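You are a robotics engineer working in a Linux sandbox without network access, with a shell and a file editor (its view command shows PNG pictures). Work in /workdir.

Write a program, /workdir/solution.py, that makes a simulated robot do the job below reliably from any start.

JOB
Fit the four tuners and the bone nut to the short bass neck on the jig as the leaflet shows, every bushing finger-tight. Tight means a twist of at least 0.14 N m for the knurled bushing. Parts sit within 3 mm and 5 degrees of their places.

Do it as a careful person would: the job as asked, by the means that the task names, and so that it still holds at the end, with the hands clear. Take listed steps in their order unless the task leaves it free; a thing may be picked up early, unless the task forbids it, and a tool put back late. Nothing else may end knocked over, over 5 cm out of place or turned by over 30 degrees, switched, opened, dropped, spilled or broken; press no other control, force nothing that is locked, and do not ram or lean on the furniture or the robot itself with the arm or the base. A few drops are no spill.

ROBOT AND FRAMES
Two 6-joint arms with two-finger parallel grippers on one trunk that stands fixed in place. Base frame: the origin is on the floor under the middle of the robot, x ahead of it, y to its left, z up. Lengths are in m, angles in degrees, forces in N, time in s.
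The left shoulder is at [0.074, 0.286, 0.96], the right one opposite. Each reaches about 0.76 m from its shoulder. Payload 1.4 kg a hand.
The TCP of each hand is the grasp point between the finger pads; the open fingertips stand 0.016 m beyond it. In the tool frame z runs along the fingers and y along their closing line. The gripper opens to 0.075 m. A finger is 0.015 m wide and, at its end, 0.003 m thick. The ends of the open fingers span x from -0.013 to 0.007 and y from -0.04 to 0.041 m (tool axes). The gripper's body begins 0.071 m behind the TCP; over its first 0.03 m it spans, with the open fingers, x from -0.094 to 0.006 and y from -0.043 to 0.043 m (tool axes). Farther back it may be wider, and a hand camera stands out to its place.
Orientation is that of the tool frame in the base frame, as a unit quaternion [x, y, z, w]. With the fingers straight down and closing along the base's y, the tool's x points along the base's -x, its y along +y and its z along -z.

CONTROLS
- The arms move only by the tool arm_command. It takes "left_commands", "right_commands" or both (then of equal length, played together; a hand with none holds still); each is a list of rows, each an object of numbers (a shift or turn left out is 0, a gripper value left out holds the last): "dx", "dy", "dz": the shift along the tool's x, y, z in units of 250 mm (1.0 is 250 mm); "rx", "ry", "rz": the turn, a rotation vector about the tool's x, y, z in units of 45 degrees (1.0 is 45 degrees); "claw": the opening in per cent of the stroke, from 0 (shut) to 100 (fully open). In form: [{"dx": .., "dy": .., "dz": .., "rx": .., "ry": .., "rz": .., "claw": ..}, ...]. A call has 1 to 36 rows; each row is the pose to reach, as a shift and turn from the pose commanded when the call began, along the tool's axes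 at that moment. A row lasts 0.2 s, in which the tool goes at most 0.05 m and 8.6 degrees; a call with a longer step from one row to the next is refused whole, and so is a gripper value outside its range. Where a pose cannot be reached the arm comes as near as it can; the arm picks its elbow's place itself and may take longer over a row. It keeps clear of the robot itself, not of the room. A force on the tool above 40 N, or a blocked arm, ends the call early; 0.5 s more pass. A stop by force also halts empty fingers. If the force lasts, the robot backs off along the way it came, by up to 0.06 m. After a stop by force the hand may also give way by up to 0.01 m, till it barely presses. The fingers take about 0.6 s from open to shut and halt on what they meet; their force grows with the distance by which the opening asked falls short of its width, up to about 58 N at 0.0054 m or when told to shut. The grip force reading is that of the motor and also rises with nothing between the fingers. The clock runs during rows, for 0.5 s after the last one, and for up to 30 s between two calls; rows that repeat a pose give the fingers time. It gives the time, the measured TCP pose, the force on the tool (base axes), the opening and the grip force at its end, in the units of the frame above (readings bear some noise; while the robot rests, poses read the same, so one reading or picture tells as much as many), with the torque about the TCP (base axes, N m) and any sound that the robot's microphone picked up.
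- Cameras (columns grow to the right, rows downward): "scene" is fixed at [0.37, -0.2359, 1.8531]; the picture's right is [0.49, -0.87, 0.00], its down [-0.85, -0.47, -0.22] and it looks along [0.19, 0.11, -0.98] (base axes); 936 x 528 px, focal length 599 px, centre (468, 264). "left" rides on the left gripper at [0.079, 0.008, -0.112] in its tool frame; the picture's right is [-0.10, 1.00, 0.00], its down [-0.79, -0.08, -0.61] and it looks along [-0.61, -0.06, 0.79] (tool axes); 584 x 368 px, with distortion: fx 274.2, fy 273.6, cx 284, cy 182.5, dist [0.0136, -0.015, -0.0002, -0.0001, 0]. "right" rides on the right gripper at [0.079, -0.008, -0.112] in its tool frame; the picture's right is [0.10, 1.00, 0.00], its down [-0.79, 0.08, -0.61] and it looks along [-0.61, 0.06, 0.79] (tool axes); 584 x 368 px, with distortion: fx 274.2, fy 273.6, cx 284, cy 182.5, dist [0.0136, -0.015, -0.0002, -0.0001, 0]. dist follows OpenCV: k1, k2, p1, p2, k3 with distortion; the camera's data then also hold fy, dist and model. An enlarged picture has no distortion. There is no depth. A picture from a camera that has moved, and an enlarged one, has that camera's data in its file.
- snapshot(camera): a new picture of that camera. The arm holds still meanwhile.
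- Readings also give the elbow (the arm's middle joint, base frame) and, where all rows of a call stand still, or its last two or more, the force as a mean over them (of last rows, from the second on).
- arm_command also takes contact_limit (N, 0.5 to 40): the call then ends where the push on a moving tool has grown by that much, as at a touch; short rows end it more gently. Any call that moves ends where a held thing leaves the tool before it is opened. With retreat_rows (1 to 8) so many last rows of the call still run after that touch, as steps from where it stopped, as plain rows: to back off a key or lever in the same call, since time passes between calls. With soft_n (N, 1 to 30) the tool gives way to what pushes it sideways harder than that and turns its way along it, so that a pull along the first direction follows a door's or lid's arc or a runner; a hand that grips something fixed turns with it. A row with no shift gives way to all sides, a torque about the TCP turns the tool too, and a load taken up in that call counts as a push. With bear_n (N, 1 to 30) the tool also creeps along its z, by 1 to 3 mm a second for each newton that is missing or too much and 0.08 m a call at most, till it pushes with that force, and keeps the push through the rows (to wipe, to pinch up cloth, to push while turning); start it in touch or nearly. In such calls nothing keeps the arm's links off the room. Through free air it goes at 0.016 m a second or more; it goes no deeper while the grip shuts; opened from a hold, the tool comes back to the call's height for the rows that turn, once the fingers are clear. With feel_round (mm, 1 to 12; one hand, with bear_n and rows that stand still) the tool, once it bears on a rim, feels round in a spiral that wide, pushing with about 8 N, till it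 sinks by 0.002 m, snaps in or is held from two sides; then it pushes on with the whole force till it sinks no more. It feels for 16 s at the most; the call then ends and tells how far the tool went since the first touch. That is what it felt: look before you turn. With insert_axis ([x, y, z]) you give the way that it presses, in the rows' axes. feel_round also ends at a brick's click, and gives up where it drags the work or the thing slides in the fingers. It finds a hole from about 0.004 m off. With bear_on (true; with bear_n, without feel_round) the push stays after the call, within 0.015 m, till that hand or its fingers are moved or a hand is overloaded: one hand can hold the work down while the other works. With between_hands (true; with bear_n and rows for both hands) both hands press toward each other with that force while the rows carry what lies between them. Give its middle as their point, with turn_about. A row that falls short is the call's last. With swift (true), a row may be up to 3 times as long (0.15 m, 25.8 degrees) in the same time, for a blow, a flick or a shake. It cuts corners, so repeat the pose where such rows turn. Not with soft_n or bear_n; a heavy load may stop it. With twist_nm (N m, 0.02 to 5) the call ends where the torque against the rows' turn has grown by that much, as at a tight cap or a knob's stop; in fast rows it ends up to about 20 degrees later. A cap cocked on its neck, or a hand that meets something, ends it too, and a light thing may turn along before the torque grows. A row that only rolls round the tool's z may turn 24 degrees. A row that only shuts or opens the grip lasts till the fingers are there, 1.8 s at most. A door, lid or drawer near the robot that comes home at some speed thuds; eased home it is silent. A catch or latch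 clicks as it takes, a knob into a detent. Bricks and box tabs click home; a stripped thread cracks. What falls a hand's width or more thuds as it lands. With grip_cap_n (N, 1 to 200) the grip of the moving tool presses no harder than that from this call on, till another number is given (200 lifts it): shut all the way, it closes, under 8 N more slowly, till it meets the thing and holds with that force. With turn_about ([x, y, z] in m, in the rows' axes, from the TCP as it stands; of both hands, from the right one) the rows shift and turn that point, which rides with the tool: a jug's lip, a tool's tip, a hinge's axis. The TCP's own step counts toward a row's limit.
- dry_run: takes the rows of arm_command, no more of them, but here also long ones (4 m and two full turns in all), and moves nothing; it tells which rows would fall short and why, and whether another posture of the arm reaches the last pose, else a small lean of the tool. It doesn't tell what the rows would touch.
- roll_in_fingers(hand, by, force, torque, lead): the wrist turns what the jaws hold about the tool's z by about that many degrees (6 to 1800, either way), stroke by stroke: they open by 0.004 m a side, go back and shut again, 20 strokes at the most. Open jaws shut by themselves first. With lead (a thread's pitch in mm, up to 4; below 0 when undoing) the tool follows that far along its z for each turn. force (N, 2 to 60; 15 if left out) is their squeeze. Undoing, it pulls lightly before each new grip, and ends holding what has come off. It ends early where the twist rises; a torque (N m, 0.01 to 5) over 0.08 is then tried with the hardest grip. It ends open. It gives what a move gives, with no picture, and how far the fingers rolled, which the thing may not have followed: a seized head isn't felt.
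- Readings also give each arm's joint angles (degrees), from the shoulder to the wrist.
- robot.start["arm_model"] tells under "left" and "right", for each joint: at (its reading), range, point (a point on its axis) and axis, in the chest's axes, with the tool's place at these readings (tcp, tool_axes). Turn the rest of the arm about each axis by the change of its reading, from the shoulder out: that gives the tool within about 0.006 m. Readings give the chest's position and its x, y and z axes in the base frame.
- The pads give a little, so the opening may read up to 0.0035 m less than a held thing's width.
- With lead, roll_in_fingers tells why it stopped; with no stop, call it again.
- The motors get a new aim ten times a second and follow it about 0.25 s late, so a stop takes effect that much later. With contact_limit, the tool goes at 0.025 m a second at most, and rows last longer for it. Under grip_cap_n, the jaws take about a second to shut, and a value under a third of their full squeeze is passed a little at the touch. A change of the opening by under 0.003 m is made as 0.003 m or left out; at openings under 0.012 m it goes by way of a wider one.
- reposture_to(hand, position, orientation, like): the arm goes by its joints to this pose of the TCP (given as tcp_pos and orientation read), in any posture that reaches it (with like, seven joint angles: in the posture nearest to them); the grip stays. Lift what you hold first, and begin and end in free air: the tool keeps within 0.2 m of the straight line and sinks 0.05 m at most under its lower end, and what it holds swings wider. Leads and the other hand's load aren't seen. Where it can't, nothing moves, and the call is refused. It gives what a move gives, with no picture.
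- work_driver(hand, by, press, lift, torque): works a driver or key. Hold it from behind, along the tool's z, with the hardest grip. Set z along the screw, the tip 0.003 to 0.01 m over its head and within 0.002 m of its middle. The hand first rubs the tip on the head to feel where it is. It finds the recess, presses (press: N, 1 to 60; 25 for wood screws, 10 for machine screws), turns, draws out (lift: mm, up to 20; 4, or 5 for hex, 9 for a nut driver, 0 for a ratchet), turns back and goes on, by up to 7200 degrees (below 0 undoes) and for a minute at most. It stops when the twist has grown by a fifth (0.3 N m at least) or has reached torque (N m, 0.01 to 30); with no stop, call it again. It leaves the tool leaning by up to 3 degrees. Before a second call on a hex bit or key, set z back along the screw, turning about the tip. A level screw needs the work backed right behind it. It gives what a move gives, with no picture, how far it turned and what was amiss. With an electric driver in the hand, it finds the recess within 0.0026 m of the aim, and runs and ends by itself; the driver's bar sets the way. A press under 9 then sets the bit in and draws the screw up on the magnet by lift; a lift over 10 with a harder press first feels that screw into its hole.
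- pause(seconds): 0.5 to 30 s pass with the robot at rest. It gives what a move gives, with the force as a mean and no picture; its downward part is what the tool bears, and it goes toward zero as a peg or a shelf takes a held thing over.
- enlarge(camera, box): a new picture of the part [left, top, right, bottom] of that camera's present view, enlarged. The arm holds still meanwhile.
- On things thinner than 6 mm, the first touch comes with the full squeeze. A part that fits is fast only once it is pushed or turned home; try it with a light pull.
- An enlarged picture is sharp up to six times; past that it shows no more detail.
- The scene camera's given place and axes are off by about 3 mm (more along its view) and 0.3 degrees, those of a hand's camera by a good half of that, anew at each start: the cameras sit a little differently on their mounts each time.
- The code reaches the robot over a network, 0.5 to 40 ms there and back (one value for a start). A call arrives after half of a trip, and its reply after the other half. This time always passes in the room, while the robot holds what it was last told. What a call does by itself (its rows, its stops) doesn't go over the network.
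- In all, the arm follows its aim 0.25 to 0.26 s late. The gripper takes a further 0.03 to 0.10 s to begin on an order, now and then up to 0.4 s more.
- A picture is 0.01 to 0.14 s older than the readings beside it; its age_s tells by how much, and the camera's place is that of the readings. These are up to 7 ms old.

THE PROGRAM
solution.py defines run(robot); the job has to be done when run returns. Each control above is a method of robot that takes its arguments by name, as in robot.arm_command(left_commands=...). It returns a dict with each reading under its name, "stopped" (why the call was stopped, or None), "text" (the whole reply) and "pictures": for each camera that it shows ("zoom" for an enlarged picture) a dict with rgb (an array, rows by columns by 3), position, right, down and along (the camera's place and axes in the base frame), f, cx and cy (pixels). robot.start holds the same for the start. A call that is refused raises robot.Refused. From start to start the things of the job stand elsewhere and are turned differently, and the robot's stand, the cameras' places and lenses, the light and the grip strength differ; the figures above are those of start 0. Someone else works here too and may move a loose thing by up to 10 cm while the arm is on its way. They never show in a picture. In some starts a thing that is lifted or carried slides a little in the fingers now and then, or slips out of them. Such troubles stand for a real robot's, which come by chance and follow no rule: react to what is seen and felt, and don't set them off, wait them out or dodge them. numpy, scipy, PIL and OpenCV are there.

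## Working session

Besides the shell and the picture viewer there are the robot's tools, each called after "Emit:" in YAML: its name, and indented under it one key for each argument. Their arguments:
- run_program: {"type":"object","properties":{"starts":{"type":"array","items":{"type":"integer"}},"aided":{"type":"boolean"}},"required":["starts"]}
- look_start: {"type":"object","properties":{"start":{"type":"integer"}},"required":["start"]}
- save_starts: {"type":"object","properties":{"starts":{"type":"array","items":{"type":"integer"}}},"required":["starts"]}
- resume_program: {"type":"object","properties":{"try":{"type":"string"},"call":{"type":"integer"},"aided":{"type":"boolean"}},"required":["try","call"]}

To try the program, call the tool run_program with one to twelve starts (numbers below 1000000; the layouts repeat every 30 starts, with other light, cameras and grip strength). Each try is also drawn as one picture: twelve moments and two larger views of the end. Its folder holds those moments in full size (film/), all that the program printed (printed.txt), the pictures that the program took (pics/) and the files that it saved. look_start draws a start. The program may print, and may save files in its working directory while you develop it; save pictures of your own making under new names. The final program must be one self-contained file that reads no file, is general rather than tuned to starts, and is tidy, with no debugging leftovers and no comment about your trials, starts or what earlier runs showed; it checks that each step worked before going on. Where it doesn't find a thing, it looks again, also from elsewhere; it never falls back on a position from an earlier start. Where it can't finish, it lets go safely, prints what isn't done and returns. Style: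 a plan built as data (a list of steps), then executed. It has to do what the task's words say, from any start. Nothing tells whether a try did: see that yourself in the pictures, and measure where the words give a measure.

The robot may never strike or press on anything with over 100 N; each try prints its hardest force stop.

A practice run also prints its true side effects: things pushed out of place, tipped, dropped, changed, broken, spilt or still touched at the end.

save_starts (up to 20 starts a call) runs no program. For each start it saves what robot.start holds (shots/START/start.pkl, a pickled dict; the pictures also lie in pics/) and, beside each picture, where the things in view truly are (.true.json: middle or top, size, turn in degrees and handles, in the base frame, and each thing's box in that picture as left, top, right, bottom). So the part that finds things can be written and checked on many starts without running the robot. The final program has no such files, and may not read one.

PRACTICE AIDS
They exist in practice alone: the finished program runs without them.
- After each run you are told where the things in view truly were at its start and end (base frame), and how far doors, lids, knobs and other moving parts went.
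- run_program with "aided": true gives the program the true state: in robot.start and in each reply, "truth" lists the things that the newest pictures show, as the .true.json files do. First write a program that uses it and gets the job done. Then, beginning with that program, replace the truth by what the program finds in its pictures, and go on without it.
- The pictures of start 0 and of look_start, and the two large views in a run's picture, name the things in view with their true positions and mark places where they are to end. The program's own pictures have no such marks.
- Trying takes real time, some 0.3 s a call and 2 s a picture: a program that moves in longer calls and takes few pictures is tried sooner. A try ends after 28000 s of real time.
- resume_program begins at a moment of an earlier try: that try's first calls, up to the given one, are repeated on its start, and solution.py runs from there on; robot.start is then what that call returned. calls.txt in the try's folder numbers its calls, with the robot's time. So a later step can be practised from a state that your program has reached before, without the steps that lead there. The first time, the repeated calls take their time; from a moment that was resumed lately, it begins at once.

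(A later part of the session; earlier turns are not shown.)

```bash
cd /workdir; ls; wc -l src/* dev/*.py; cat src/00_head.py src/30_arm.py
```

```text
dev
pics
runs
shots
solution.py
src
start0
    93 src/00_head.py
   221 src/10_shapes.py
   260 src/20_vision.py
   296 src/30_arm.py
   203 src/40_cell.py
   151 src/50_grips.py
   141 src/60_moves.py
   119 src/65_neck.py
   144 src/70_rings.py
    47 src/90_plan.py
    44 dev/base.py
     5 dev/build.py
   125 dev/collect_old.py
    17 dev/common.py
   171 dev/dbg.py
    36 dev/e1.py
    12 dev/e2.py
    13 dev/e3.py
    22 dev/e4.py
    25 dev/e5.py
    28 dev/e6.py
    19 dev/e7.py
    23 dev/e8.py
     9 dev/e9.py
     4 dev/hdr.py
    33 dev/kin.py
    49 dev/lib.py
    11 dev/mklay.py
    42 dev/mock.py
    15 dev/mont.py
    81 dev/pshape.py
    19 dev/replay.py
     5 dev/show.py
    22 dev/t1.py
    14 dev/t10.py
    39 dev/t11.py
    23 dev/t12.py
    14 dev/t13.py
    14 dev/t14.py
    30 dev/t15.py
     8 dev/t16.py
    17 dev/t17.py
     9 dev/t18.py
     6 dev/t19.py
     5 dev/t2.py
     9 dev/t20.py
    11 dev/t21.py
    18 dev/t22.py
    16 dev/t23.py
    11 dev/t24.py
     8 dev/t25.py
    22 dev/t26.py
    14 dev/t27.py
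    15 dev/t28.py
    14 dev/t29.py
    26 dev/t3.py
     8 dev/t30.py
    13 dev/t31.py
    25 dev/t32.py
    10 dev/t33.py
    20 dev/t34.py
    15 dev/t35.py
    11 dev/t4.py
    17 dev/t5.py
    20 dev/t6.py
    73 dev/t7.py
    19 dev/t8.py
    39 dev/t9.py
  3118 total
"""Fits four tuners, their washers and bushings, and the bone nut to a bass neck on its jig.

The parts are found by laying edge models over the pictures.  The same models tell where the
hands truly are, and a filter learns from this how the arms depart from their readings.
The jig stands too far off for an upright hand, so the hands work leaning forward.
"""
import collections
import contextlib
import dataclasses
import functools
import itertools

import cv2
import numpy as np
from scipy.spatial import ConvexHull, cKDTree
from scipy.spatial.transform import Rotation

MM = 0.001
DEG = np.pi / 180
BENCH = 0.74


class Setback(Exception):
    """A step did not do what it should."""


class Halt(Setback):
    """A move was ended early."""


# ---------------------------------------------------------------- poses (4 x 4 matrices)

def shift(x=0.0, y=0.0, z=0.0):
    pose = np.eye(4)
    pose[:3, 3] = x, y, z
    return pose


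def turn(axis, degrees):
    i, j = {"x": (1, 2), "y": (2, 0), "z": (0, 1)}[axis]
    pose = np.eye(4)
    pose[i, i] = pose[j, j] = np.cos(degrees * DEG)
    pose[j, i] = np.sin(degrees * DEG)
    pose[i, j] = -pose[j, i]
    return pose


def inverse(pose):
    out = np.eye(4)
    out[:3, :3] = pose[:3, :3].T
    out[:3, 3] = -pose[:3, :3].T @ pose[:3, 3]
    return out


def apply(pose, points):
    return np.asarray(points, float) @ pose[:3, :3].T + pose[:3, 3]


def motion(twist, pivot):
    """The move that turns by twist[3:] about the pivot and shifts by twist[:3]; one for each twist."""
    pose = np.tile(np.eye(4), twist.shape[:-1] + (1, 1))
    pose[..., :3, :3] = Rotation.from_rotvec(twist[..., 3:]).as_matrix()
    pose[..., :3, 3] = twist[..., :3] + pivot - pose[..., :3, :3] @ pivot
    return pose


def gap(pose, other):
    """The shift and the rotation vector, in base axes, that lead from other to pose."""
    spin = Rotation.from_matrix(pose[:3, :3] @ other[:3, :3].T).as_rotvec()
    return np.r_[pose[:3, 3] - other[:3, 3], spin]


def heading(pose):
    return np.arctan2(pose[1, 0], pose[0, 0]) / DEG


def slant(pose):
    return np.arccos(np.clip(pose[2, 2], -1, 1)) / DEG


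def wrap(degrees, period=360):
    return (degrees + period / 2) % period - period / 2


def standing(x, y, yaw=0.0, height=0.0):
    return shift(x, y, BENCH + height) @ turn("z", yaw)


def spread(xy, z, tilt, yaw):
    """Standard deviations of a pose, from millimetres and degrees."""
    return np.array([xy * MM, xy * MM, z * MM, tilt * DEG, tilt * DEG, yaw * DEG]) + 1e-7


# ---------------------------------------------------------------- the arms (joints in degrees)

UPPER_ARM, FOREARM, CRANK, WRIST, HAND, TCP_OFFSET = 0.264, 0.2522, 13.76, 0.0739, 0.1664, 0.044
LIMITS = np.array([[-148, -88, CRANK + 6, -88, 2, -118], [173, 118, 175, 88, 178, 118]])
FOLDED = np.array([-80.0, -20, 115, 70, 90, 0])
STIFFNESS = np.array([80.0, 80, 80, 10, 10, 10]) * DEG
BACKLASH = np.array([0.11, 0.06, 0.01, 0.02, 0.09, 0.05])
SCATTER = np.array([0.12, 0.22, 0.4, 0.25, 0.15, 0.14])
LEAST_STEP = np.array([0.15, 0.45, 0.5, 0.2, 0.15, 0.15])
JOINT_SETS = [np.flatnonzero(chosen) for chosen in itertools.product((0, 1), repeat=6)][1:]
STROKE = 0.075
PAD = np.array([2.0, 0.0, 10.3]) * MM
NO_LOAD = (0.0, (0, 0, 0))

# What the filter learns: joint offsets, the shoulder's pose, two link lengths, the give of three
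# joints under gravity, and a rest that holds only near the present posture.
ERROR_START = np.r_[np.zeros(14), 0.07, 0.0, 0.2, np.zeros(6)]
ERROR_SPREAD = np.r_[1.2, 0.8, 0.8, 1.2, 2.5, 2.5, spread(7, 2, 0.5, 0.1), 1.5 * MM, 1.5 * MM,
                     0.04, 0.1, 0.2, spread(0.8, 0.8, 0.17, 0.17)]
LOCAL = slice(17, 23)


def shoulder(side):
    return np.array([0.06, -0.3 * side, 0.96])


def chain(side, q, longer=(0.0, 0.0)):
    """The tool's pose, and each joint's axis with a point on it; side is 1 for the right arm."""
    swing = shift(*shoulder(side)) @ turn("z", side * q[0])
    pitches = np.array([q[1], q[1] + q[2] - CRANK, q[1] + q[2] + q[3]]) * DEG
    lengths = np.array([UPPER_ARM + longer[0], FOREARM + longer[1], WRIST])
    local = np.zeros((6, 3))
    local[2:5, 0], local[2:5, 2] = (lengths * np.sin(pitches)).cumsum(), (lengths * np.cos(pitches)).cumsum()
    local[1:, 0] += 0.02
    local[5] = local[4]
    wrist = swing @ shift(*local[4]) @ turn("y", pitches[2] / DEG) @ turn("x", side * (q[4] - 90))
    axes = np.array([(0, 0, side), *[swing[:3, 1]] * 3, side * wrist[:3, 0], side * wrist[:3, 2]])
    return wrist @ turn("z", side * q[5]) @ shift(TCP_OFFSET, 0, HAND), axes, apply(swing, local)


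def joints_for(side, pose):
    """The joint angles for a pose of the tool; the elbow comes out straight where it is too far."""
    wrist = apply(pose, (-TCP_OFFSET, 0, -HAND)) - shoulder(side)
    swing = np.arctan2(wrist[1], wrist[0]) / DEG
    local = turn("z", -swing) @ pose
    across, pitch = np.arcsin(np.clip(-local[1, 2], -1, 1)), np.arctan2(local[0, 2], local[2, 2]) % (2 * np.pi)
    roll = heading(turn("x", -across / DEG) @ turn("y", -pitch / DEG) @ local)
    out, up = np.hypot(*wrist[:2]) - 0.02 - WRIST * np.sin(pitch), wrist[2] - WRIST * np.cos(pitch)
    bend = np.arccos(np.clip((out ** 2 + up ** 2 - UPPER_ARM ** 2 - FOREARM ** 2)
                             / (2 * UPPER_ARM * FOREARM), -1, 1))
    lift = np.arctan2(out, up) - np.arctan2(FOREARM * np.sin(bend), UPPER_ARM + FOREARM * np.cos(bend))
    return np.array([side * swing, lift / DEG, bend / DEG + CRANK, (pitch - lift - bend) / DEG - CRANK,
                     side * across / DEG + 90, side * roll])


def jacobian(side, q, point):
    """The shift of a point in the base frame, and the turn, for one degree of each joint."""
    _, axes, points = chain(side, q)
    return np.vstack([np.cross(axes, point - points).T, axes.T]) * DEG


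def gravity(side, q, load=NO_LOAD):
    """The torques on the joints from the arm's own weight, and from a load (kg, place in tool axes)."""
    tool, axes, points = chain(side, q)
    places = np.vstack([points[2:5], apply(tool, [(-0.041, 0, -0.11), load[1]])])
    lever = places[:, None] - points
    torques = 9.81 * (axes[:, 1] * lever[..., 0] - axes[:, 0] * lever[..., 1])
    carried = np.arange(6) <= np.array([[1], [2], [3], [5]])
    return np.array([1.1, 0.68, 0.22, 1.0]) @ (torques[:4] * carried), load[0] * torques[4]


def room(q):
    """How many degrees the joints keep from their limits."""
    return min((q - LIMITS[0]).min(), (LIMITS[1] - q).min())


class Arm:
    """One arm: where it truly is, and moves that allow for its friction.

    q holds the joints' readings and aim what they were last told; after a halt that is known only
    roughly, and the arm is adrift.  pose() gives the hand's place
    among the things, as learned from pictures.
    """

    def __init__(self, robot, name):
        self.robot, self.name, self.side = robot, name, 1 if name == "right" else -1
        self.errors, self.doubt = ERROR_START.copy(), np.diag(ERROR_SPREAD ** 2)
        self.q = self.aim = self.mount = self.held = self.grip = self.taken_from = self.held_width = None
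        self.play, self.bias, self.bias_doubt = np.zeros(6), np.zeros(6), np.full(6, 0.01)
        self.load, self.adrift = NO_LOAD, True
        self.read(robot.start)
        self.last_seen_at = self.q

    def read(self, reply):
        q = np.delete(reply[self.name + "_joint angles"], 2)
        tool = chain(self.side, q)[0]
        slope = jacobian(self.side, q, tool[:3, 3])[:3]
        q = q + slope.T @ np.linalg.solve(slope @ slope.T + 1.2e-5 * np.eye(3),
                                          reply[self.name + "_tcp_pos"] - tool[:3, 3])
        if self.q is not None:
            step = q - self.q
            self.play = np.clip(self.play - step * (np.abs(step) > 0.07), -BACKLASH, BACKLASH)
        self.q, self.width = q, reply[self.name + "_grip_width"]
        self.force, self.moment = (np.array(reply[self.name + key]) for key in ("_ft_force", "_moment"))
        if self.held:
            self.held.pose = self.pose() @ self.grip

    # ---- where the hand is

    def pose(self, q=None, errors=None):
        q, errors = self.q if q is None else q, self.errors if errors is None else errors
        bent = q + errors[:6] + self.play
        bent[1:4] += errors[14:17] * sum(gravity(self.side, q, self.load))[1:4]
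        tool = motion(errors[6:12], shoulder(self.side)) @ chain(self.side, bent, errors[12:14])[0]
        return motion(errors[LOCAL], tool[:3, 3]) @ tool

    def solve(self, pose, rounds=3):
        """The readings at which the hand is at that pose."""
        q = joints_for(self.side, pose)
        for _ in range(rounds):
            q = joints_for(self.side, chain(self.side, q)[0] @ inverse(self.pose(q)) @ pose)
        return q

    def eye(self):
        """The camera's pose, how it depends on the errors, and its covariance."""
        fade = np.ones(len(self.errors))
        fade[LOCAL] = np.exp(-np.sqrt(np.sum((self.q - self.last_seen_at) ** 2) + 9) / 50)
        self.last_seen_at = self.q
        self.errors = ERROR_START + fade * (self.errors - ERROR_START)
        self.doubt = self.doubt * np.outer(fade, fade) + np.diag((1 - fade ** 2) * ERROR_SPREAD ** 2)
        eye = self.pose() @ self.mount
        slope = np.stack([gap(self.pose(errors=self.errors + 0.01 * step) @ self.mount, eye) / (0.01 * step.sum())
                          for step in np.diag(ERROR_SPREAD)], 1)
        return eye, slope, slope @ self.doubt @ slope.T

    def learn(self, slope, miss, information):
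        """Takes in how far the camera was found from where it was thought to be."""
        noise = slope @ self.doubt @ slope.T + np.diag(spread(0.25, 0.25, 0.05, 0.05) ** 2)
        gain = self.doubt @ slope.T @ information @ np.linalg.inv(noise @ information + np.eye(6))
        self.errors = self.errors + gain @ miss
        self.doubt = self.doubt - gain @ slope @ self.doubt
        if self.held:
            self.held.pose = self.pose() @ self.grip

    def hold(self, part, mass, middle=(0, 0, 0)):
        """Notes that the fingers have shut on a part, which has brought it to their middle."""
        self.held, self.grip = part, inverse(self.pose()) @ part.pose
        self.taken_from, self.held_width = part.pose, self.width
        self.grip[1, 3] -= apply(self.grip, middle)[1]
        self.load = (mass, apply(self.grip, middle))
        part.pose = self.pose() @ self.grip

    def holding(self):
        return self.held is not None and self.width > max(0.5 * self.held_width, self.held_width - 0.005)

    # ---- moves

    def aim_for(self, q, way):
        """What to tell the joints so that they come to rest at q, each going the given way or not at all."""
        own, load = gravity(self.side, q, self.load)
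        torque = np.abs(own + load)
        ahead = np.array([0.22, 0.25, 0.6, 0.42, 0.6, 0.5]) + np.array([0, 0.085, 0, 0.42, 0.4, 0]) * torque
        behind = np.array([0.22, 0.0, 0.82, 0.35, 0.6, 0.5]) + np.array([0, 0.148, 0, 0.62, 0.4, 0]) * torque
        return q + self.bias - load / STIFFNESS + (ahead - behind) / 2 + way * (ahead + behind) / 2

    def send(self, aims, width=None, hold=2, pace=1.0, wait=0, **options):
        """Goes through the aims, in as many rows as the limits of a row ask for."""
        poses, last = [chain(self.side, self.aim)[0]] * (1 + wait), self.aim
        for aim in aims:
            aim = np.clip(aim, *LIMITS)
            for count in itertools.count(1):
                steps = [chain(self.side, q)[0] for q in np.linspace(last, aim, count + 1)]
                gaps = np.array([gap(b, a) for a, b in zip(steps, steps[1:])]).reshape(-1, 2, 3)
                if (np.linalg.norm(gaps, axis=2) < pace * np.array([0.049, 8.4 * DEG])).all():
                    break
            poses, last = poses + steps[1:], aim
        poses += poses[-1:] * hold
        self.aim = last
        for first in range(0, len(poses) - 1, 36):
            rows = []
            for pose in poses[first + 1:first + 37]:
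                twist = gap(inverse(poses[first]) @ pose, np.eye(4)) / np.repeat([0.25, 45 * DEG], 3)
                rows.append(dict(zip(("dx", "dy", "dz", "rx", "ry", "rz"), twist.tolist())))
                if width is not None:
                    rows[-1]["claw"] = float(np.clip(100 * width / STROKE, 0, 100))
            reply = self.robot.arm_command(**{self.name + "_commands": rows}, **options)
            self.read(reply)
            if reply["stopped"]:
                self.aim, self.adrift = self.q, True
                raise Halt(f"the {self.name} arm was stopped: {reply['stopped']}")

    def reposture(self, q):
        """Goes to a posture by the robot's own means, after which its aim is known again."""
        tool = chain(self.side, q)[0]
        self.read(self.robot.reposture_to(
            hand=self.name, position=tool[:3, 3].tolist(), like=np.insert(q, 2, 0).tolist(),
            orientation=Rotation.from_matrix(tool[:3, :3]).as_quat().tolist()))
        self.aim, self.adrift = np.array(q, float), False

    def find_aim(self):
        """Ends being adrift; the hand has to be in free air."""
        if self.adrift:
            self.reposture(np.clip(self.aim_for(self.q, 0), LIMITS[0] + 1, LIMITS[1] - 1))

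    def aims_along(self, path):
        aims = []
        for start, end in zip([self.q] + list(path), path):
            way = np.sign(end - start) * (np.abs(end - start) > 0.12)
            if np.abs(end - start).max() > 12:
                aims.append(self.aim_for(start + (end - start) * 3 / np.abs(end - start).max(), way))
            if way.any():
                aims.append(self.aim_for(end, way))
        return aims

    def follow(self, path, **options):
        """Goes through the postures of a path."""
        self.send(self.aims_along(path), **options)

    def line(self, target, pace=0.4, **options):
        """Goes straight to a pose."""
        start = self.pose()
        way = gap(target, start)
        count = int(max(np.linalg.norm(way[:3]) / 0.015, np.linalg.norm(way[3:]) / (6 * DEG))) + 1
        self.follow([self.solve(motion(way * share, start[:3, 3]) @ start)
                     for share in np.arange(1, count + 1) / count], pace=pace, **options)

    def slope(self, point=PAD, q=None):
        """How a point of the hand shifts, and the hand turns, for one degree of each joint."""
        q = self.q if q is None else q
        return jacobian(self.side, q, apply(chain(self.side, q)[0], point))

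    def lifted(self, q, height, joints=(1, 3)):
        """The posture with the pads that much higher, by the shoulder and the wrist alone."""
        q, goal = np.array(q, float), apply(chain(self.side, q)[0], PAD) + (0, 0, height)
        rows = slice(2 if len(joints) == 1 else 0, 3)
        for _ in range(3):
            miss = goal - apply(chain(self.side, q)[0], PAD)
            q[list(joints)] += np.linalg.lstsq(self.slope(PAD, q)[rows, joints], miss[rows], rcond=None)[0]
        return q

    def rise(self, height, **options):
        """Goes straight up or down, while the joints that land least exactly stay stuck."""
        count = int(abs(height) / 0.012) + 1
        self.follow([self.lifted(self.q, height * (i + 1) / count) for i in range(count)], **options)

    def press(self, depth, push=0.0):
        """Lowers the hand by the shoulder alone, which then pushes as if to go further by push."""
        way = np.eye(6)[1]
        self.send([self.aim_for(self.q, 0)] + [self.aim_for(self.lifted(self.q, -share * (depth + push), (1,)), way)
                                               for share in np.linspace(0, 1, 5)])

    def step(self, change):
        """Turns some joints a little and leaves the others stuck."""
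        way, start = np.sign(change), self.q
        goal = start + (self.play + change + way * BACKLASH) * np.abs(way)
        aim = self.aim_for(goal, way)
        further = way * (way * (self.aim - aim) + 0.18).clip(0)
        self.send([aim + further])
        moved = way * (self.q - start) > 0.1
        gain = moved * self.bias_doubt / (self.bias_doubt + SCATTER ** 2)
        self.bias += gain * (goal + further - self.q).clip(-2, 2)
        self.bias_doubt = (1 - gain) * self.bias_doubt + 0.02 * SCATTER ** 2

    def miss(self, target, point, hover=None):
        """How far a point of the hand is from its target, and how the joints change that.

        With hover, the hand should stand that much higher, on the arc along which press() goes.
        """
        miss, slope = gap(target @ shift(*point), self.pose() @ shift(*point)), self.slope(point)
        if hover is None:
            return miss, slope
        shear = np.eye(6)
        shear[:, 2] = -slope[:, 1] / slope[2, 1]
        shear[2, 2] = 1
        return shear @ miss + hover * np.eye(6)[2], shear @ slope

    def settle(self, target, tolerance, point=PAD, hover=None, tries=8):
        """Trims the hand's pose, by the joints that land most exactly; tells how many steps that took."""
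        for steps in range(tries):
            miss, slope = self.miss(target, point, hover)
            miss, slope = miss / tolerance, slope / tolerance[:, None]
            if np.abs(miss).max() < 1:
                return steps
            options = []
            for joints in JOINT_SETS:
                some, change = slope[:, joints], np.zeros(6)
                change[joints] = np.linalg.solve(some.T @ some + 0.02 * np.eye(len(joints)), some.T @ miss)
                change[joints] = np.copysign(np.abs(change).clip(LEAST_STEP, 6), change)[joints]
                rest = np.abs(miss - slope @ change)
                options.append((4 * np.sum((rest - 0.5).clip(0) ** 2) + 0.3 * rest @ rest
                                + 0.15 * np.sum((some * SCATTER[joints]) ** 2), change))
            self.step(min(options, key=lambda option: option[0])[1])
        return tries

    def fingers(self, width, hold=3, **options):
        self.send([self.aim], width, hold, **options)
```

```bash
cd /workdir; cat src/40_cell.py src/50_grips.py
```

```text
# ---------------------------------------------------------------- the bench and what is on it

WORK_AREA = np.array([(0.28, -0.68), (0.80, 0.66)])

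# For each kind: how many there are, the height of its top, the hues in which it stands out,
# the headings to try, and the share of its edges that has to be seen.
SEARCH = {
    "jig": (1, 22, [(-1, 0, 0)], range(-12, 13, 3), 0.5),
    "neck": (1, 24, [(0.8, 0.55, -0.3)], range(-42, 43, 3), 0.5),
    "rest": (1, 6, [(-0.6, -0.6, -0.4)], range(-45, 46, 3), 0.5),
    "tuner": (4, 12, [(-0.3, 0.2, 0.9)], range(0, 360, 10), 0.5),
    "nut": (1, NUT_HIGH, [(0, 0.4, 0.9)], range(0, 180, 10), 0.5),
    "bushing": (4, BUSHING_HIGH, [(0.6, 0.3, -0.75), (0.35, 0, -1), (0.7, 0.7, 0)], [0], 0.6),
    "washer": (4, WASHER_THICK, [(-0.6, -0.4, -0.1)], [0], 0.5),
}


def hand_pose(place, yaw, lean):
    """A hand with a level closing line whose fingers lean from straight down toward a heading."""
    return shift(*place) @ turn("z", yaw) @ turn("y", 180 - lean)


class Cell:
    """The robot with its arms, the loose things, and those that have been fitted."""

    def __init__(self, robot):
        self.robot, self.arms = robot, [Arm(robot, "left"), Arm(robot, "right")]
        self.loose, self.fitted, self.walls, self.scene = [], {}, [], None

    @property
    def things(self):
        return self.loose + list(self.fitted.values())

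    @property
    def jig(self):
        return self.fitted["jig", 0]

    def loose_part(self, kind, goal):
        parts = [part for part in self.loose if part.kind == kind]
        if not parts:
            raise Setback(f"no loose {kind} is to be seen")
        return min(parts, key=lambda part: np.linalg.norm(part.place - goal[:3, 3]))

    def relief(self, margin, without=None):
        return Relief([thing for thing in self.things + self.walls if thing is not without], margin)

    # ---- from above

    def enlarged(self, left, top, width, height):
        reply = self.robot.enlarge(camera="scene", box=[left, top, left + width, top + height])
        return reply["pictures"]["zoom"]

    def panorama(self):
        """The whole view of the scene camera, three times as sharp."""
        self.scene = self.scene or View(self.robot.snapshot(camera="scene")["pictures"]["scene"])
        width, height = (self.scene.size // 3).tolist()
        tiles = [[self.enlarged(j * width, i * height, width, height) for j in range(3)] for i in range(3)]
        return View(dict(tiles[0][0], rgb=np.vstack([np.hstack([t["rgb"] for t in row]) for row in tiles])))

    def close_up(self, place):
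        size = self.scene.size // 6
        corner = np.clip(self.scene.project(place) - size / 2, 0, self.scene.size - size).astype(int)
        return View(self.enlarged(*corner.tolist(), *size.tolist()))

    def find(self, view, kind, count, region=WORK_AREA):
        """The loose things of a kind that a picture shows, apart from those that are known."""
        _, top, hues, yaws, least = SEARCH[kind]
        model = Thing(kind, standing(0, 0))
        taken = Relief([t for t in self.things if (kind, t.kind) != ("washer", "rest")], 0.005)
        free_turn = len(yaws) > 1
        span = 0.6 * DEG * (yaws[1] - yaws[0]) if free_turn else 0
        found = []
        for hue in hues:
            poses = [(pose, score) for pose, score in likely_poses(view, model, top, hue, yaws, region)
                     if taken.headroom(np.array([(*pose[:2, 3], BENCH + MM)])) > 0]
            for pose, score in poses[:2 * count + 2]:
                thing = Thing(kind, pose)
                moves = grid(thing.place, np.eye(3), (0.003, 0.003, 0, 0, 0, span), (MM, MM, 0, 0, 0, span / 3))
                fit = best_fit([view], [thing], self.things + [GROUND], thing.place,
                               spread(5, 0, 0, 5 * free_turn), moves, 1.5, 2)
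                if fit.quality > least:
                    found.append((score * fit.quality, thing.moved(fit.move)))
        chosen = []
        for _, thing in sorted(found, key=lambda entry: -entry[0]):
            if len(chosen) < count and all(np.linalg.norm(thing.place - t.place) > 0.018 for t in chosen):
                chosen.append(thing)
        return chosen

    def seated_washers(self, view, rest):
        """The washers that lie in their seats on the rest's ridge."""
        seats = [Thing("washer", rest.pose @ shift(0, -SEAT_PITCH * MM * i, RIDGE * MM)) for i in range(4)]
        fits = [Fit([view], [seat], [rest, GROUND], seat.place, spread(1.5, 0, 0, 0), (2, 1.5)) for seat in seats]
        return [seat.moved(fit.move) for seat, fit in zip(seats, fits) if fit.quality > 0.3]

    def survey(self):
        """Finds all loose things anew, with the arms out of the way."""
        for arm in self.arms:
            self.park(arm)
        view, self.loose = self.panorama(), []
        for kind, (count, *_) in SEARCH.items():
            count -= sum(thing.kind == kind for thing in self.things)
            found = self.find(view, kind, count) if count > 0 else []
            if kind == "rest" and found:
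                found += self.seated_washers(view, found[0])
            if kind != "jig":
                self.loose += found
            elif found:
                self.fitted["jig", 0] = found[0]
            elif count:
                raise Setback("the jig is not to be seen")
        if not self.walls:
            rightmost = min(thing.skin()[:, 1].min() for thing in self.things)
            self.walls = [Thing("rear", self.jig.pose), Thing("side", standing(self.jig.place[0], rightmost - 0.05))]

    # ---- from the hands

    def hand_view(self, arm):
        view = View(self.robot.snapshot(camera=arm.name)["pictures"][arm.name])
        if arm.mount is None:
            tool = chain(arm.side, arm.q)[0]
            fingers = hand_parts(tool, arm.width)
            moves = grid(tool[:3, 3], view.pose[:3, :3], (0.004, 0.004, 0, 0, 0, 0), (MM,) * 6)
            fit = best_fit([view], fingers, [], view.pose[:3, 3], spread(1.2, 1.2, 0.15, 0.15), moves)
            arm.mount = inverse(tool) @ inverse(fit.move) @ view.pose
        return view

    def look(self, arm, anchors=None):
        """Learns where a hand is from what its camera shows of the anchors (of all things, if none are named)."""
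        view = self.hand_view(arm)
        view.pose, slope, doubt = arm.eye()
        eye, axes = view.pose[:3, 3], view.pose[:3, :3]
        hand = hand_parts(arm.pose(), arm.width) + [arm.held] * bool(arm.held) + [GROUND]
        sight = np.sqrt(np.trace(doubt[3:, 3:]) / 3 + np.trace(doubt[:3, :3]) / 3 / 0.15 ** 2)
        for span in (min(4 * sight, 7.2 * DEG), 7.2 * DEG):
            moves = grid(eye, axes, (0, 0, 0, span, span, 0.6 * span), np.array([0, 0, 0, 0.6, 0.6, 1.5]) * DEG)
            fit = best_fit([view], self.things, hand, eye, doubt + np.diag(spread(2, 2, 0.5, 0.5) ** 2), moves, 2.5)
            if fit.quality > 0.38:
                break
        else:
            raise Setback(f"the {arm.name} camera does not show what it should")
        anchors = anchors or self.things
        others = [thing.moved(fit.move) for thing in self.things if thing not in anchors]
        fit = Fit([view], anchors, others + hand, eye, spread(10, 10, 3, 3), (3, 1.5), fit.move)
        arm.learn(slope, gap(inverse(fit.move) @ view.pose, view.pose), fit.information)
        view.pose = arm.pose() @ arm.mount
        return view

    def refit(self, arm, views, things, sigma):
        """Corrects the pose of some things that move as one, and tells what share of their edges is seen."""
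        others = [t for t in self.things if t not in things] + hand_parts(arm.pose(), arm.width) + [GROUND]
        pivot = apply(arm.pose(), PAD) if arm.held in things else things[0].skin().mean(0)
        fit = best_fit(views, things, others, pivot, sigma, scatter(pivot, sigma))
        if fit.quality > 0.3:
            for thing in things:
                thing.pose = fit.move @ thing.pose
            if arm.held in things:
                arm.grip = inverse(arm.pose()) @ arm.held.pose
        return fit.quality

    # ---- getting about

    @staticmethod
    def waypoints(arm, start, end):
        """Postures that keep a wide swing from bulging out: folded up, or on the straight line."""
        if min(start[0], end[0]) < FOLDED[0] + 10 < max(start[0], end[0]):
            return [np.r_[max(start[0], end[0]), FOLDED[1:]]]
        if abs(start[0] - end[0]) < 20:
            return []
        middle = arm.pose((start + end) / 2)
        middle[:3, 3] = (arm.pose(start) + arm.pose(end))[:3, 3] / 2
        return [np.clip(arm.solve(middle), *LIMITS)]

    def travel(self, arm, goal, **options):
        """Takes an arm to a posture, no higher over the things than it must go."""
        relief, points = self.relief(0.012), hand_skin(STROKE)
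        if arm.held:
            points = np.vstack([points, apply(inverse(arm.pose()), arm.held.skin())])
        heights = [arm.pose(q)[2, 3] for q in (arm.q, goal)]
        for level in min(heights) + np.arange(0, 0.2, 0.015):
            ends = [np.clip(arm.lifted(q, max(level - z, 0)), *LIMITS) for q, z in zip((arm.q, goal), heights)]
            path = [ends[0], *self.waypoints(arm, *ends), ends[1]]
            postures = np.concatenate([np.linspace(a, b, 20) for a, b in zip(path, path[1:])])
            if all(relief.headroom(apply(arm.pose(q), points)) > 0.012 for q in postures):
                return arm.follow(path + [goal], **options)
        raise Setback(f"the {arm.name} arm has no clear way")

    def park(self, arm):
        if arm.aim is None:
            arm.reposture(FOLDED)
        elif np.abs(arm.q - FOLDED).max() > 5:
            self.travel(arm, FOLDED)

    def take_turn(self, arm):
        """Parks the other arm; an arm that has not worked yet first looks round to learn its errors."""
        self.park(self.arms[arm is self.arms[0]])
        if arm.mount is not None:
            return True
        toward = apply(self.jig.pose, (-0.1, -0.25 - 0.15 * arm.side, 0)) - shoulder(arm.side)
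        bearing = np.arctan2(toward[1], toward[0]) / DEG
        for radius, height, yaw, lean in ((0.38, 0.15, 0, 5), (0.46, 0.14, 30, 30), (0.5, 0.13, -25, 40)):
            place = apply(standing(*shoulder(arm.side)[:2], bearing), (radius, 0, height))
            self.travel(arm, arm.solve(hand_pose(place, bearing + yaw, lean)), width=STROKE, hold=4)
            self.look(arm)
# ---------------------------------------------------------------- choosing how to take a part

YAW_STEP = 6
YAWS, LEANS = np.arange(0, 360, YAW_STEP), np.arange(0, 70, 4)


def pinch(yaw, lean, corner, back=0.0):
    """The hand's pose in a part's frame, with the pads on its upright axis, or back from it."""
    height = corner + 4 * (np.sin(lean * DEG) + np.cos(lean * DEG))
    return turn("z", yaw) @ hand_pose((-back * MM, 0, height * MM), 0, lean) @ shift(*-PAD)


@dataclasses.dataclass
class Hold:
    """A way to hold a part; lengths are in mm."""
    width: float            # between the pads
    opening: float          # of the fingers on their way to it
    release: float          # of the fingers as they leave it in its place; 0 if it cannot be fitted so
    force: float            # of the grip
    corners: tuple = ()     # heights of the fingers' lowest corner above its base
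    tilt: float = 0.0       # how far it may lean when it is fitted
    yaws: tuple = tuple(YAWS)
    backs: tuple = (0.0,)   # how far the pads may stay back from its axis

    @property
    def grips(self):
        return np.array(list(itertools.product(LEANS, self.corners, self.backs)))


HOLDS = {
    "tuner": [Hold(11.8, 34, 30, 40, (20, 25))],
    "washer": [Hold(24.0, 50, 36, 20, (-3.5,), 16), Hold(24.0, 44, 36, 20, (0.6,), 16)],
    "bushing": [Hold(20.3, 40, 34, 20, (2.0,), 12)],
    "nut": [Hold(4.8, 24, 18, 30, (5.7, 7.0), 12, (0, 180)), Hold(38.0, 52, 0, 20, (1.2,), 0, (90, 270), (0, 4, 5))],
}
MASS = {"tuner": 0.06, "neck": 0.42}
PERIOD = {"tuner": 360, "nut": 180}


def strain(q):
    """The cost of a posture near the joints' limits."""
    if room(q) < 1:
        return np.inf
    margins = np.minimum(q - LIMITS[0], LIMITS[1] - q)
    return np.sum((1 - margins / np.array([15, 15, 24, 15, 20, 15])).clip(0) ** 2 * 4)


@dataclasses.dataclass
class Leg:
    """One carry: the grip in the part's frame, where the part goes, and how much it then leans."""
    cost: float
    arm: Arm = None
    hold: Hold = None
    grip: np.ndarray = None
    goal: np.ndarray = None
    tilt: float = 0.0
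    last: bool = True


class Planner:
    """Finds a grip with which an arm can take a part and fit it, or else a place to set it down first."""

    def __init__(self, cell, part):
        self.cell, self.part = cell, part
        self.reliefs = [cell.relief(margin, part) for margin in (0.002, 0.006, 0.012)]
        self.alike = range(0, len(YAWS), PERIOD.get(part.kind, YAW_STEP) // YAW_STEP)

    def costs(self, arm, pose, hold, opening):
        """The cost of each heading and grip of the hand for the part at that pose."""
        costs = np.full((len(YAWS), len(hold.grips)), np.inf)
        if np.linalg.norm((pose[:3, 3] - shoulder(arm.side))[:2]) > 0.77:
            return costs
        opened, closed = hand_skin(opening * MM), hand_skin(hold.width * MM)
        for yaw, (j, (lean, corner, back)) in itertools.product(hold.yaws, enumerate(hold.grips)):
            hand = pose @ pinch(yaw, lean, corner, back)
            if room(joints_for(arm.side, hand)) > -10:
                cost = strain(arm.solve(hand, 1))
                if cost < np.inf:
                    points = apply(hand, opened)
                    tight = [relief.headroom(points) < 0.5 * MM for relief in self.reliefs]
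                    blocked = tight[0] or self.reliefs[0].headroom(apply(hand, closed)) < 0.5 * MM
                    cost += np.inf if blocked else 1.5 * tight[1] + 0.4 * tight[2]
                costs[yaw // YAW_STEP, j] = cost + 0.01 * lean + 0.1 * (corner - hold.corners[0] + back)
        return costs

    @staticmethod
    def pair(start, end, hold, tilt):
        """For each turn of the part between two tables: the least cost, and the entries that give it."""
        lean, corner, back = np.abs(hold.grips[:, None] - hold.grips).T
        change = np.where((lean <= tilt) & (corner + back == 0), 1.5 * lean / max(tilt, 1), np.inf)
        best = []
        for turned in range(len(YAWS)):
            total = start[:, :, None] + change + np.roll(end, -turned, 0)[:, None]
            best.append((total.min(), *np.unravel_index(total.argmin(), total.shape)))
        return best

    def spots(self, *arms):
        """Free places on the bench, the likeliest for a handover between those arms first."""
        jig = self.cell.jig.place
        x, y = np.meshgrid(np.arange(-0.265, -0.07, 0.01) + jig[0], np.arange(-0.4, jig[1] + 0.13, 0.01))
        places = np.stack([x.ravel(), y.ravel(), np.full(x.size, BENCH)], 1)
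        relief = self.reliefs[0]
        free = MM * cv2.distanceTransform(np.uint8(relief.heights == 0), cv2.DIST_L2, 3)[tuple(relief.cells(places).T)]
        rank = 0.1 * np.linalg.norm(places - self.part.place, axis=1) - free.clip(0, 0.045) + 9 * (free < 0.022)
        for arm in arms:
            rank += (np.linalg.norm((places - shoulder(arm.side))[:, :2], axis=1) - 0.48).clip(0)
        for _ in range(8):
            place = places[rank.argmin()]
            rank[np.linalg.norm(places - place, axis=1) < 0.05] = 99
            yield standing(*place[:2])

    def direct(self, goal, hold, takes):
        """The best carry straight to the goal."""
        best = Leg(np.inf)
        for arm, take in zip(self.cell.arms, takes):
            pairs = self.pair(take, self.costs(arm, goal, hold, hold.release), hold, hold.tilt)
            for turned in self.alike:
                cost, i, j, k = pairs[turned]
                if cost < best.cost:
                    best = Leg(cost, arm, hold, pinch(YAWS[i], *hold.grips[j]), goal @ turn("z", YAWS[turned]),
                               hold.grips[k, 0] - hold.grips[j, 0])
        return best

    def staged(self, goal, hold, takes, best):
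        """A carry to a place on the bench from which the part can be fitted, if that beats the best so far."""
        arms, then = self.cell.arms, [other for other in HOLDS[self.part.kind] if other.release][-1]
        fits = [self.costs(arm, goal, then, then.release) for arm in arms]
        first, second = (int(np.argmin([table.min() for table in tables])) for tables in (takes, fits))
        least = takes[first].min() + fits[second].min() + 3.0
        for spot in self.spots(arms[first], arms[second]):
            if best.cost <= least + 1.2:
                break
            down, up = self.costs(arms[first], spot, hold, hold.opening), self.costs(arms[second], spot, then, then.opening)
            back = np.array(self.pair(fits[second], up, then, then.tilt))[:, 0]
            for turned, (cost, i, j, _) in enumerate(self.pair(takes[first], down, hold, 0)):
                cost += np.roll(back, -turned)[self.alike].min() + 3.0
                pose = spot @ turn("z", YAWS[turned])
                if cost < best.cost and self.reliefs[1].headroom(Thing(self.part.kind, pose).skin()) > -MM:
                    best = Leg(cost, arms[first], hold, pinch(YAWS[i], *hold.grips[j]), pose, 0, False)
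        return best

    def leg(self, goal):
        """The next carry that brings the part toward its goal."""
        for hold in HOLDS[self.part.kind]:
            takes = [self.costs(arm, self.part.pose, hold, hold.opening) for arm in self.cell.arms]
            best = self.direct(goal, hold, takes) if hold.release else Leg(np.inf)
            if best.cost > 4.2:
                best = self.staged(goal, hold, takes, best)
            if best.cost < np.inf:
                return best
        raise Setback(f"no arm can take the {self.part.kind} where it has to go")
```

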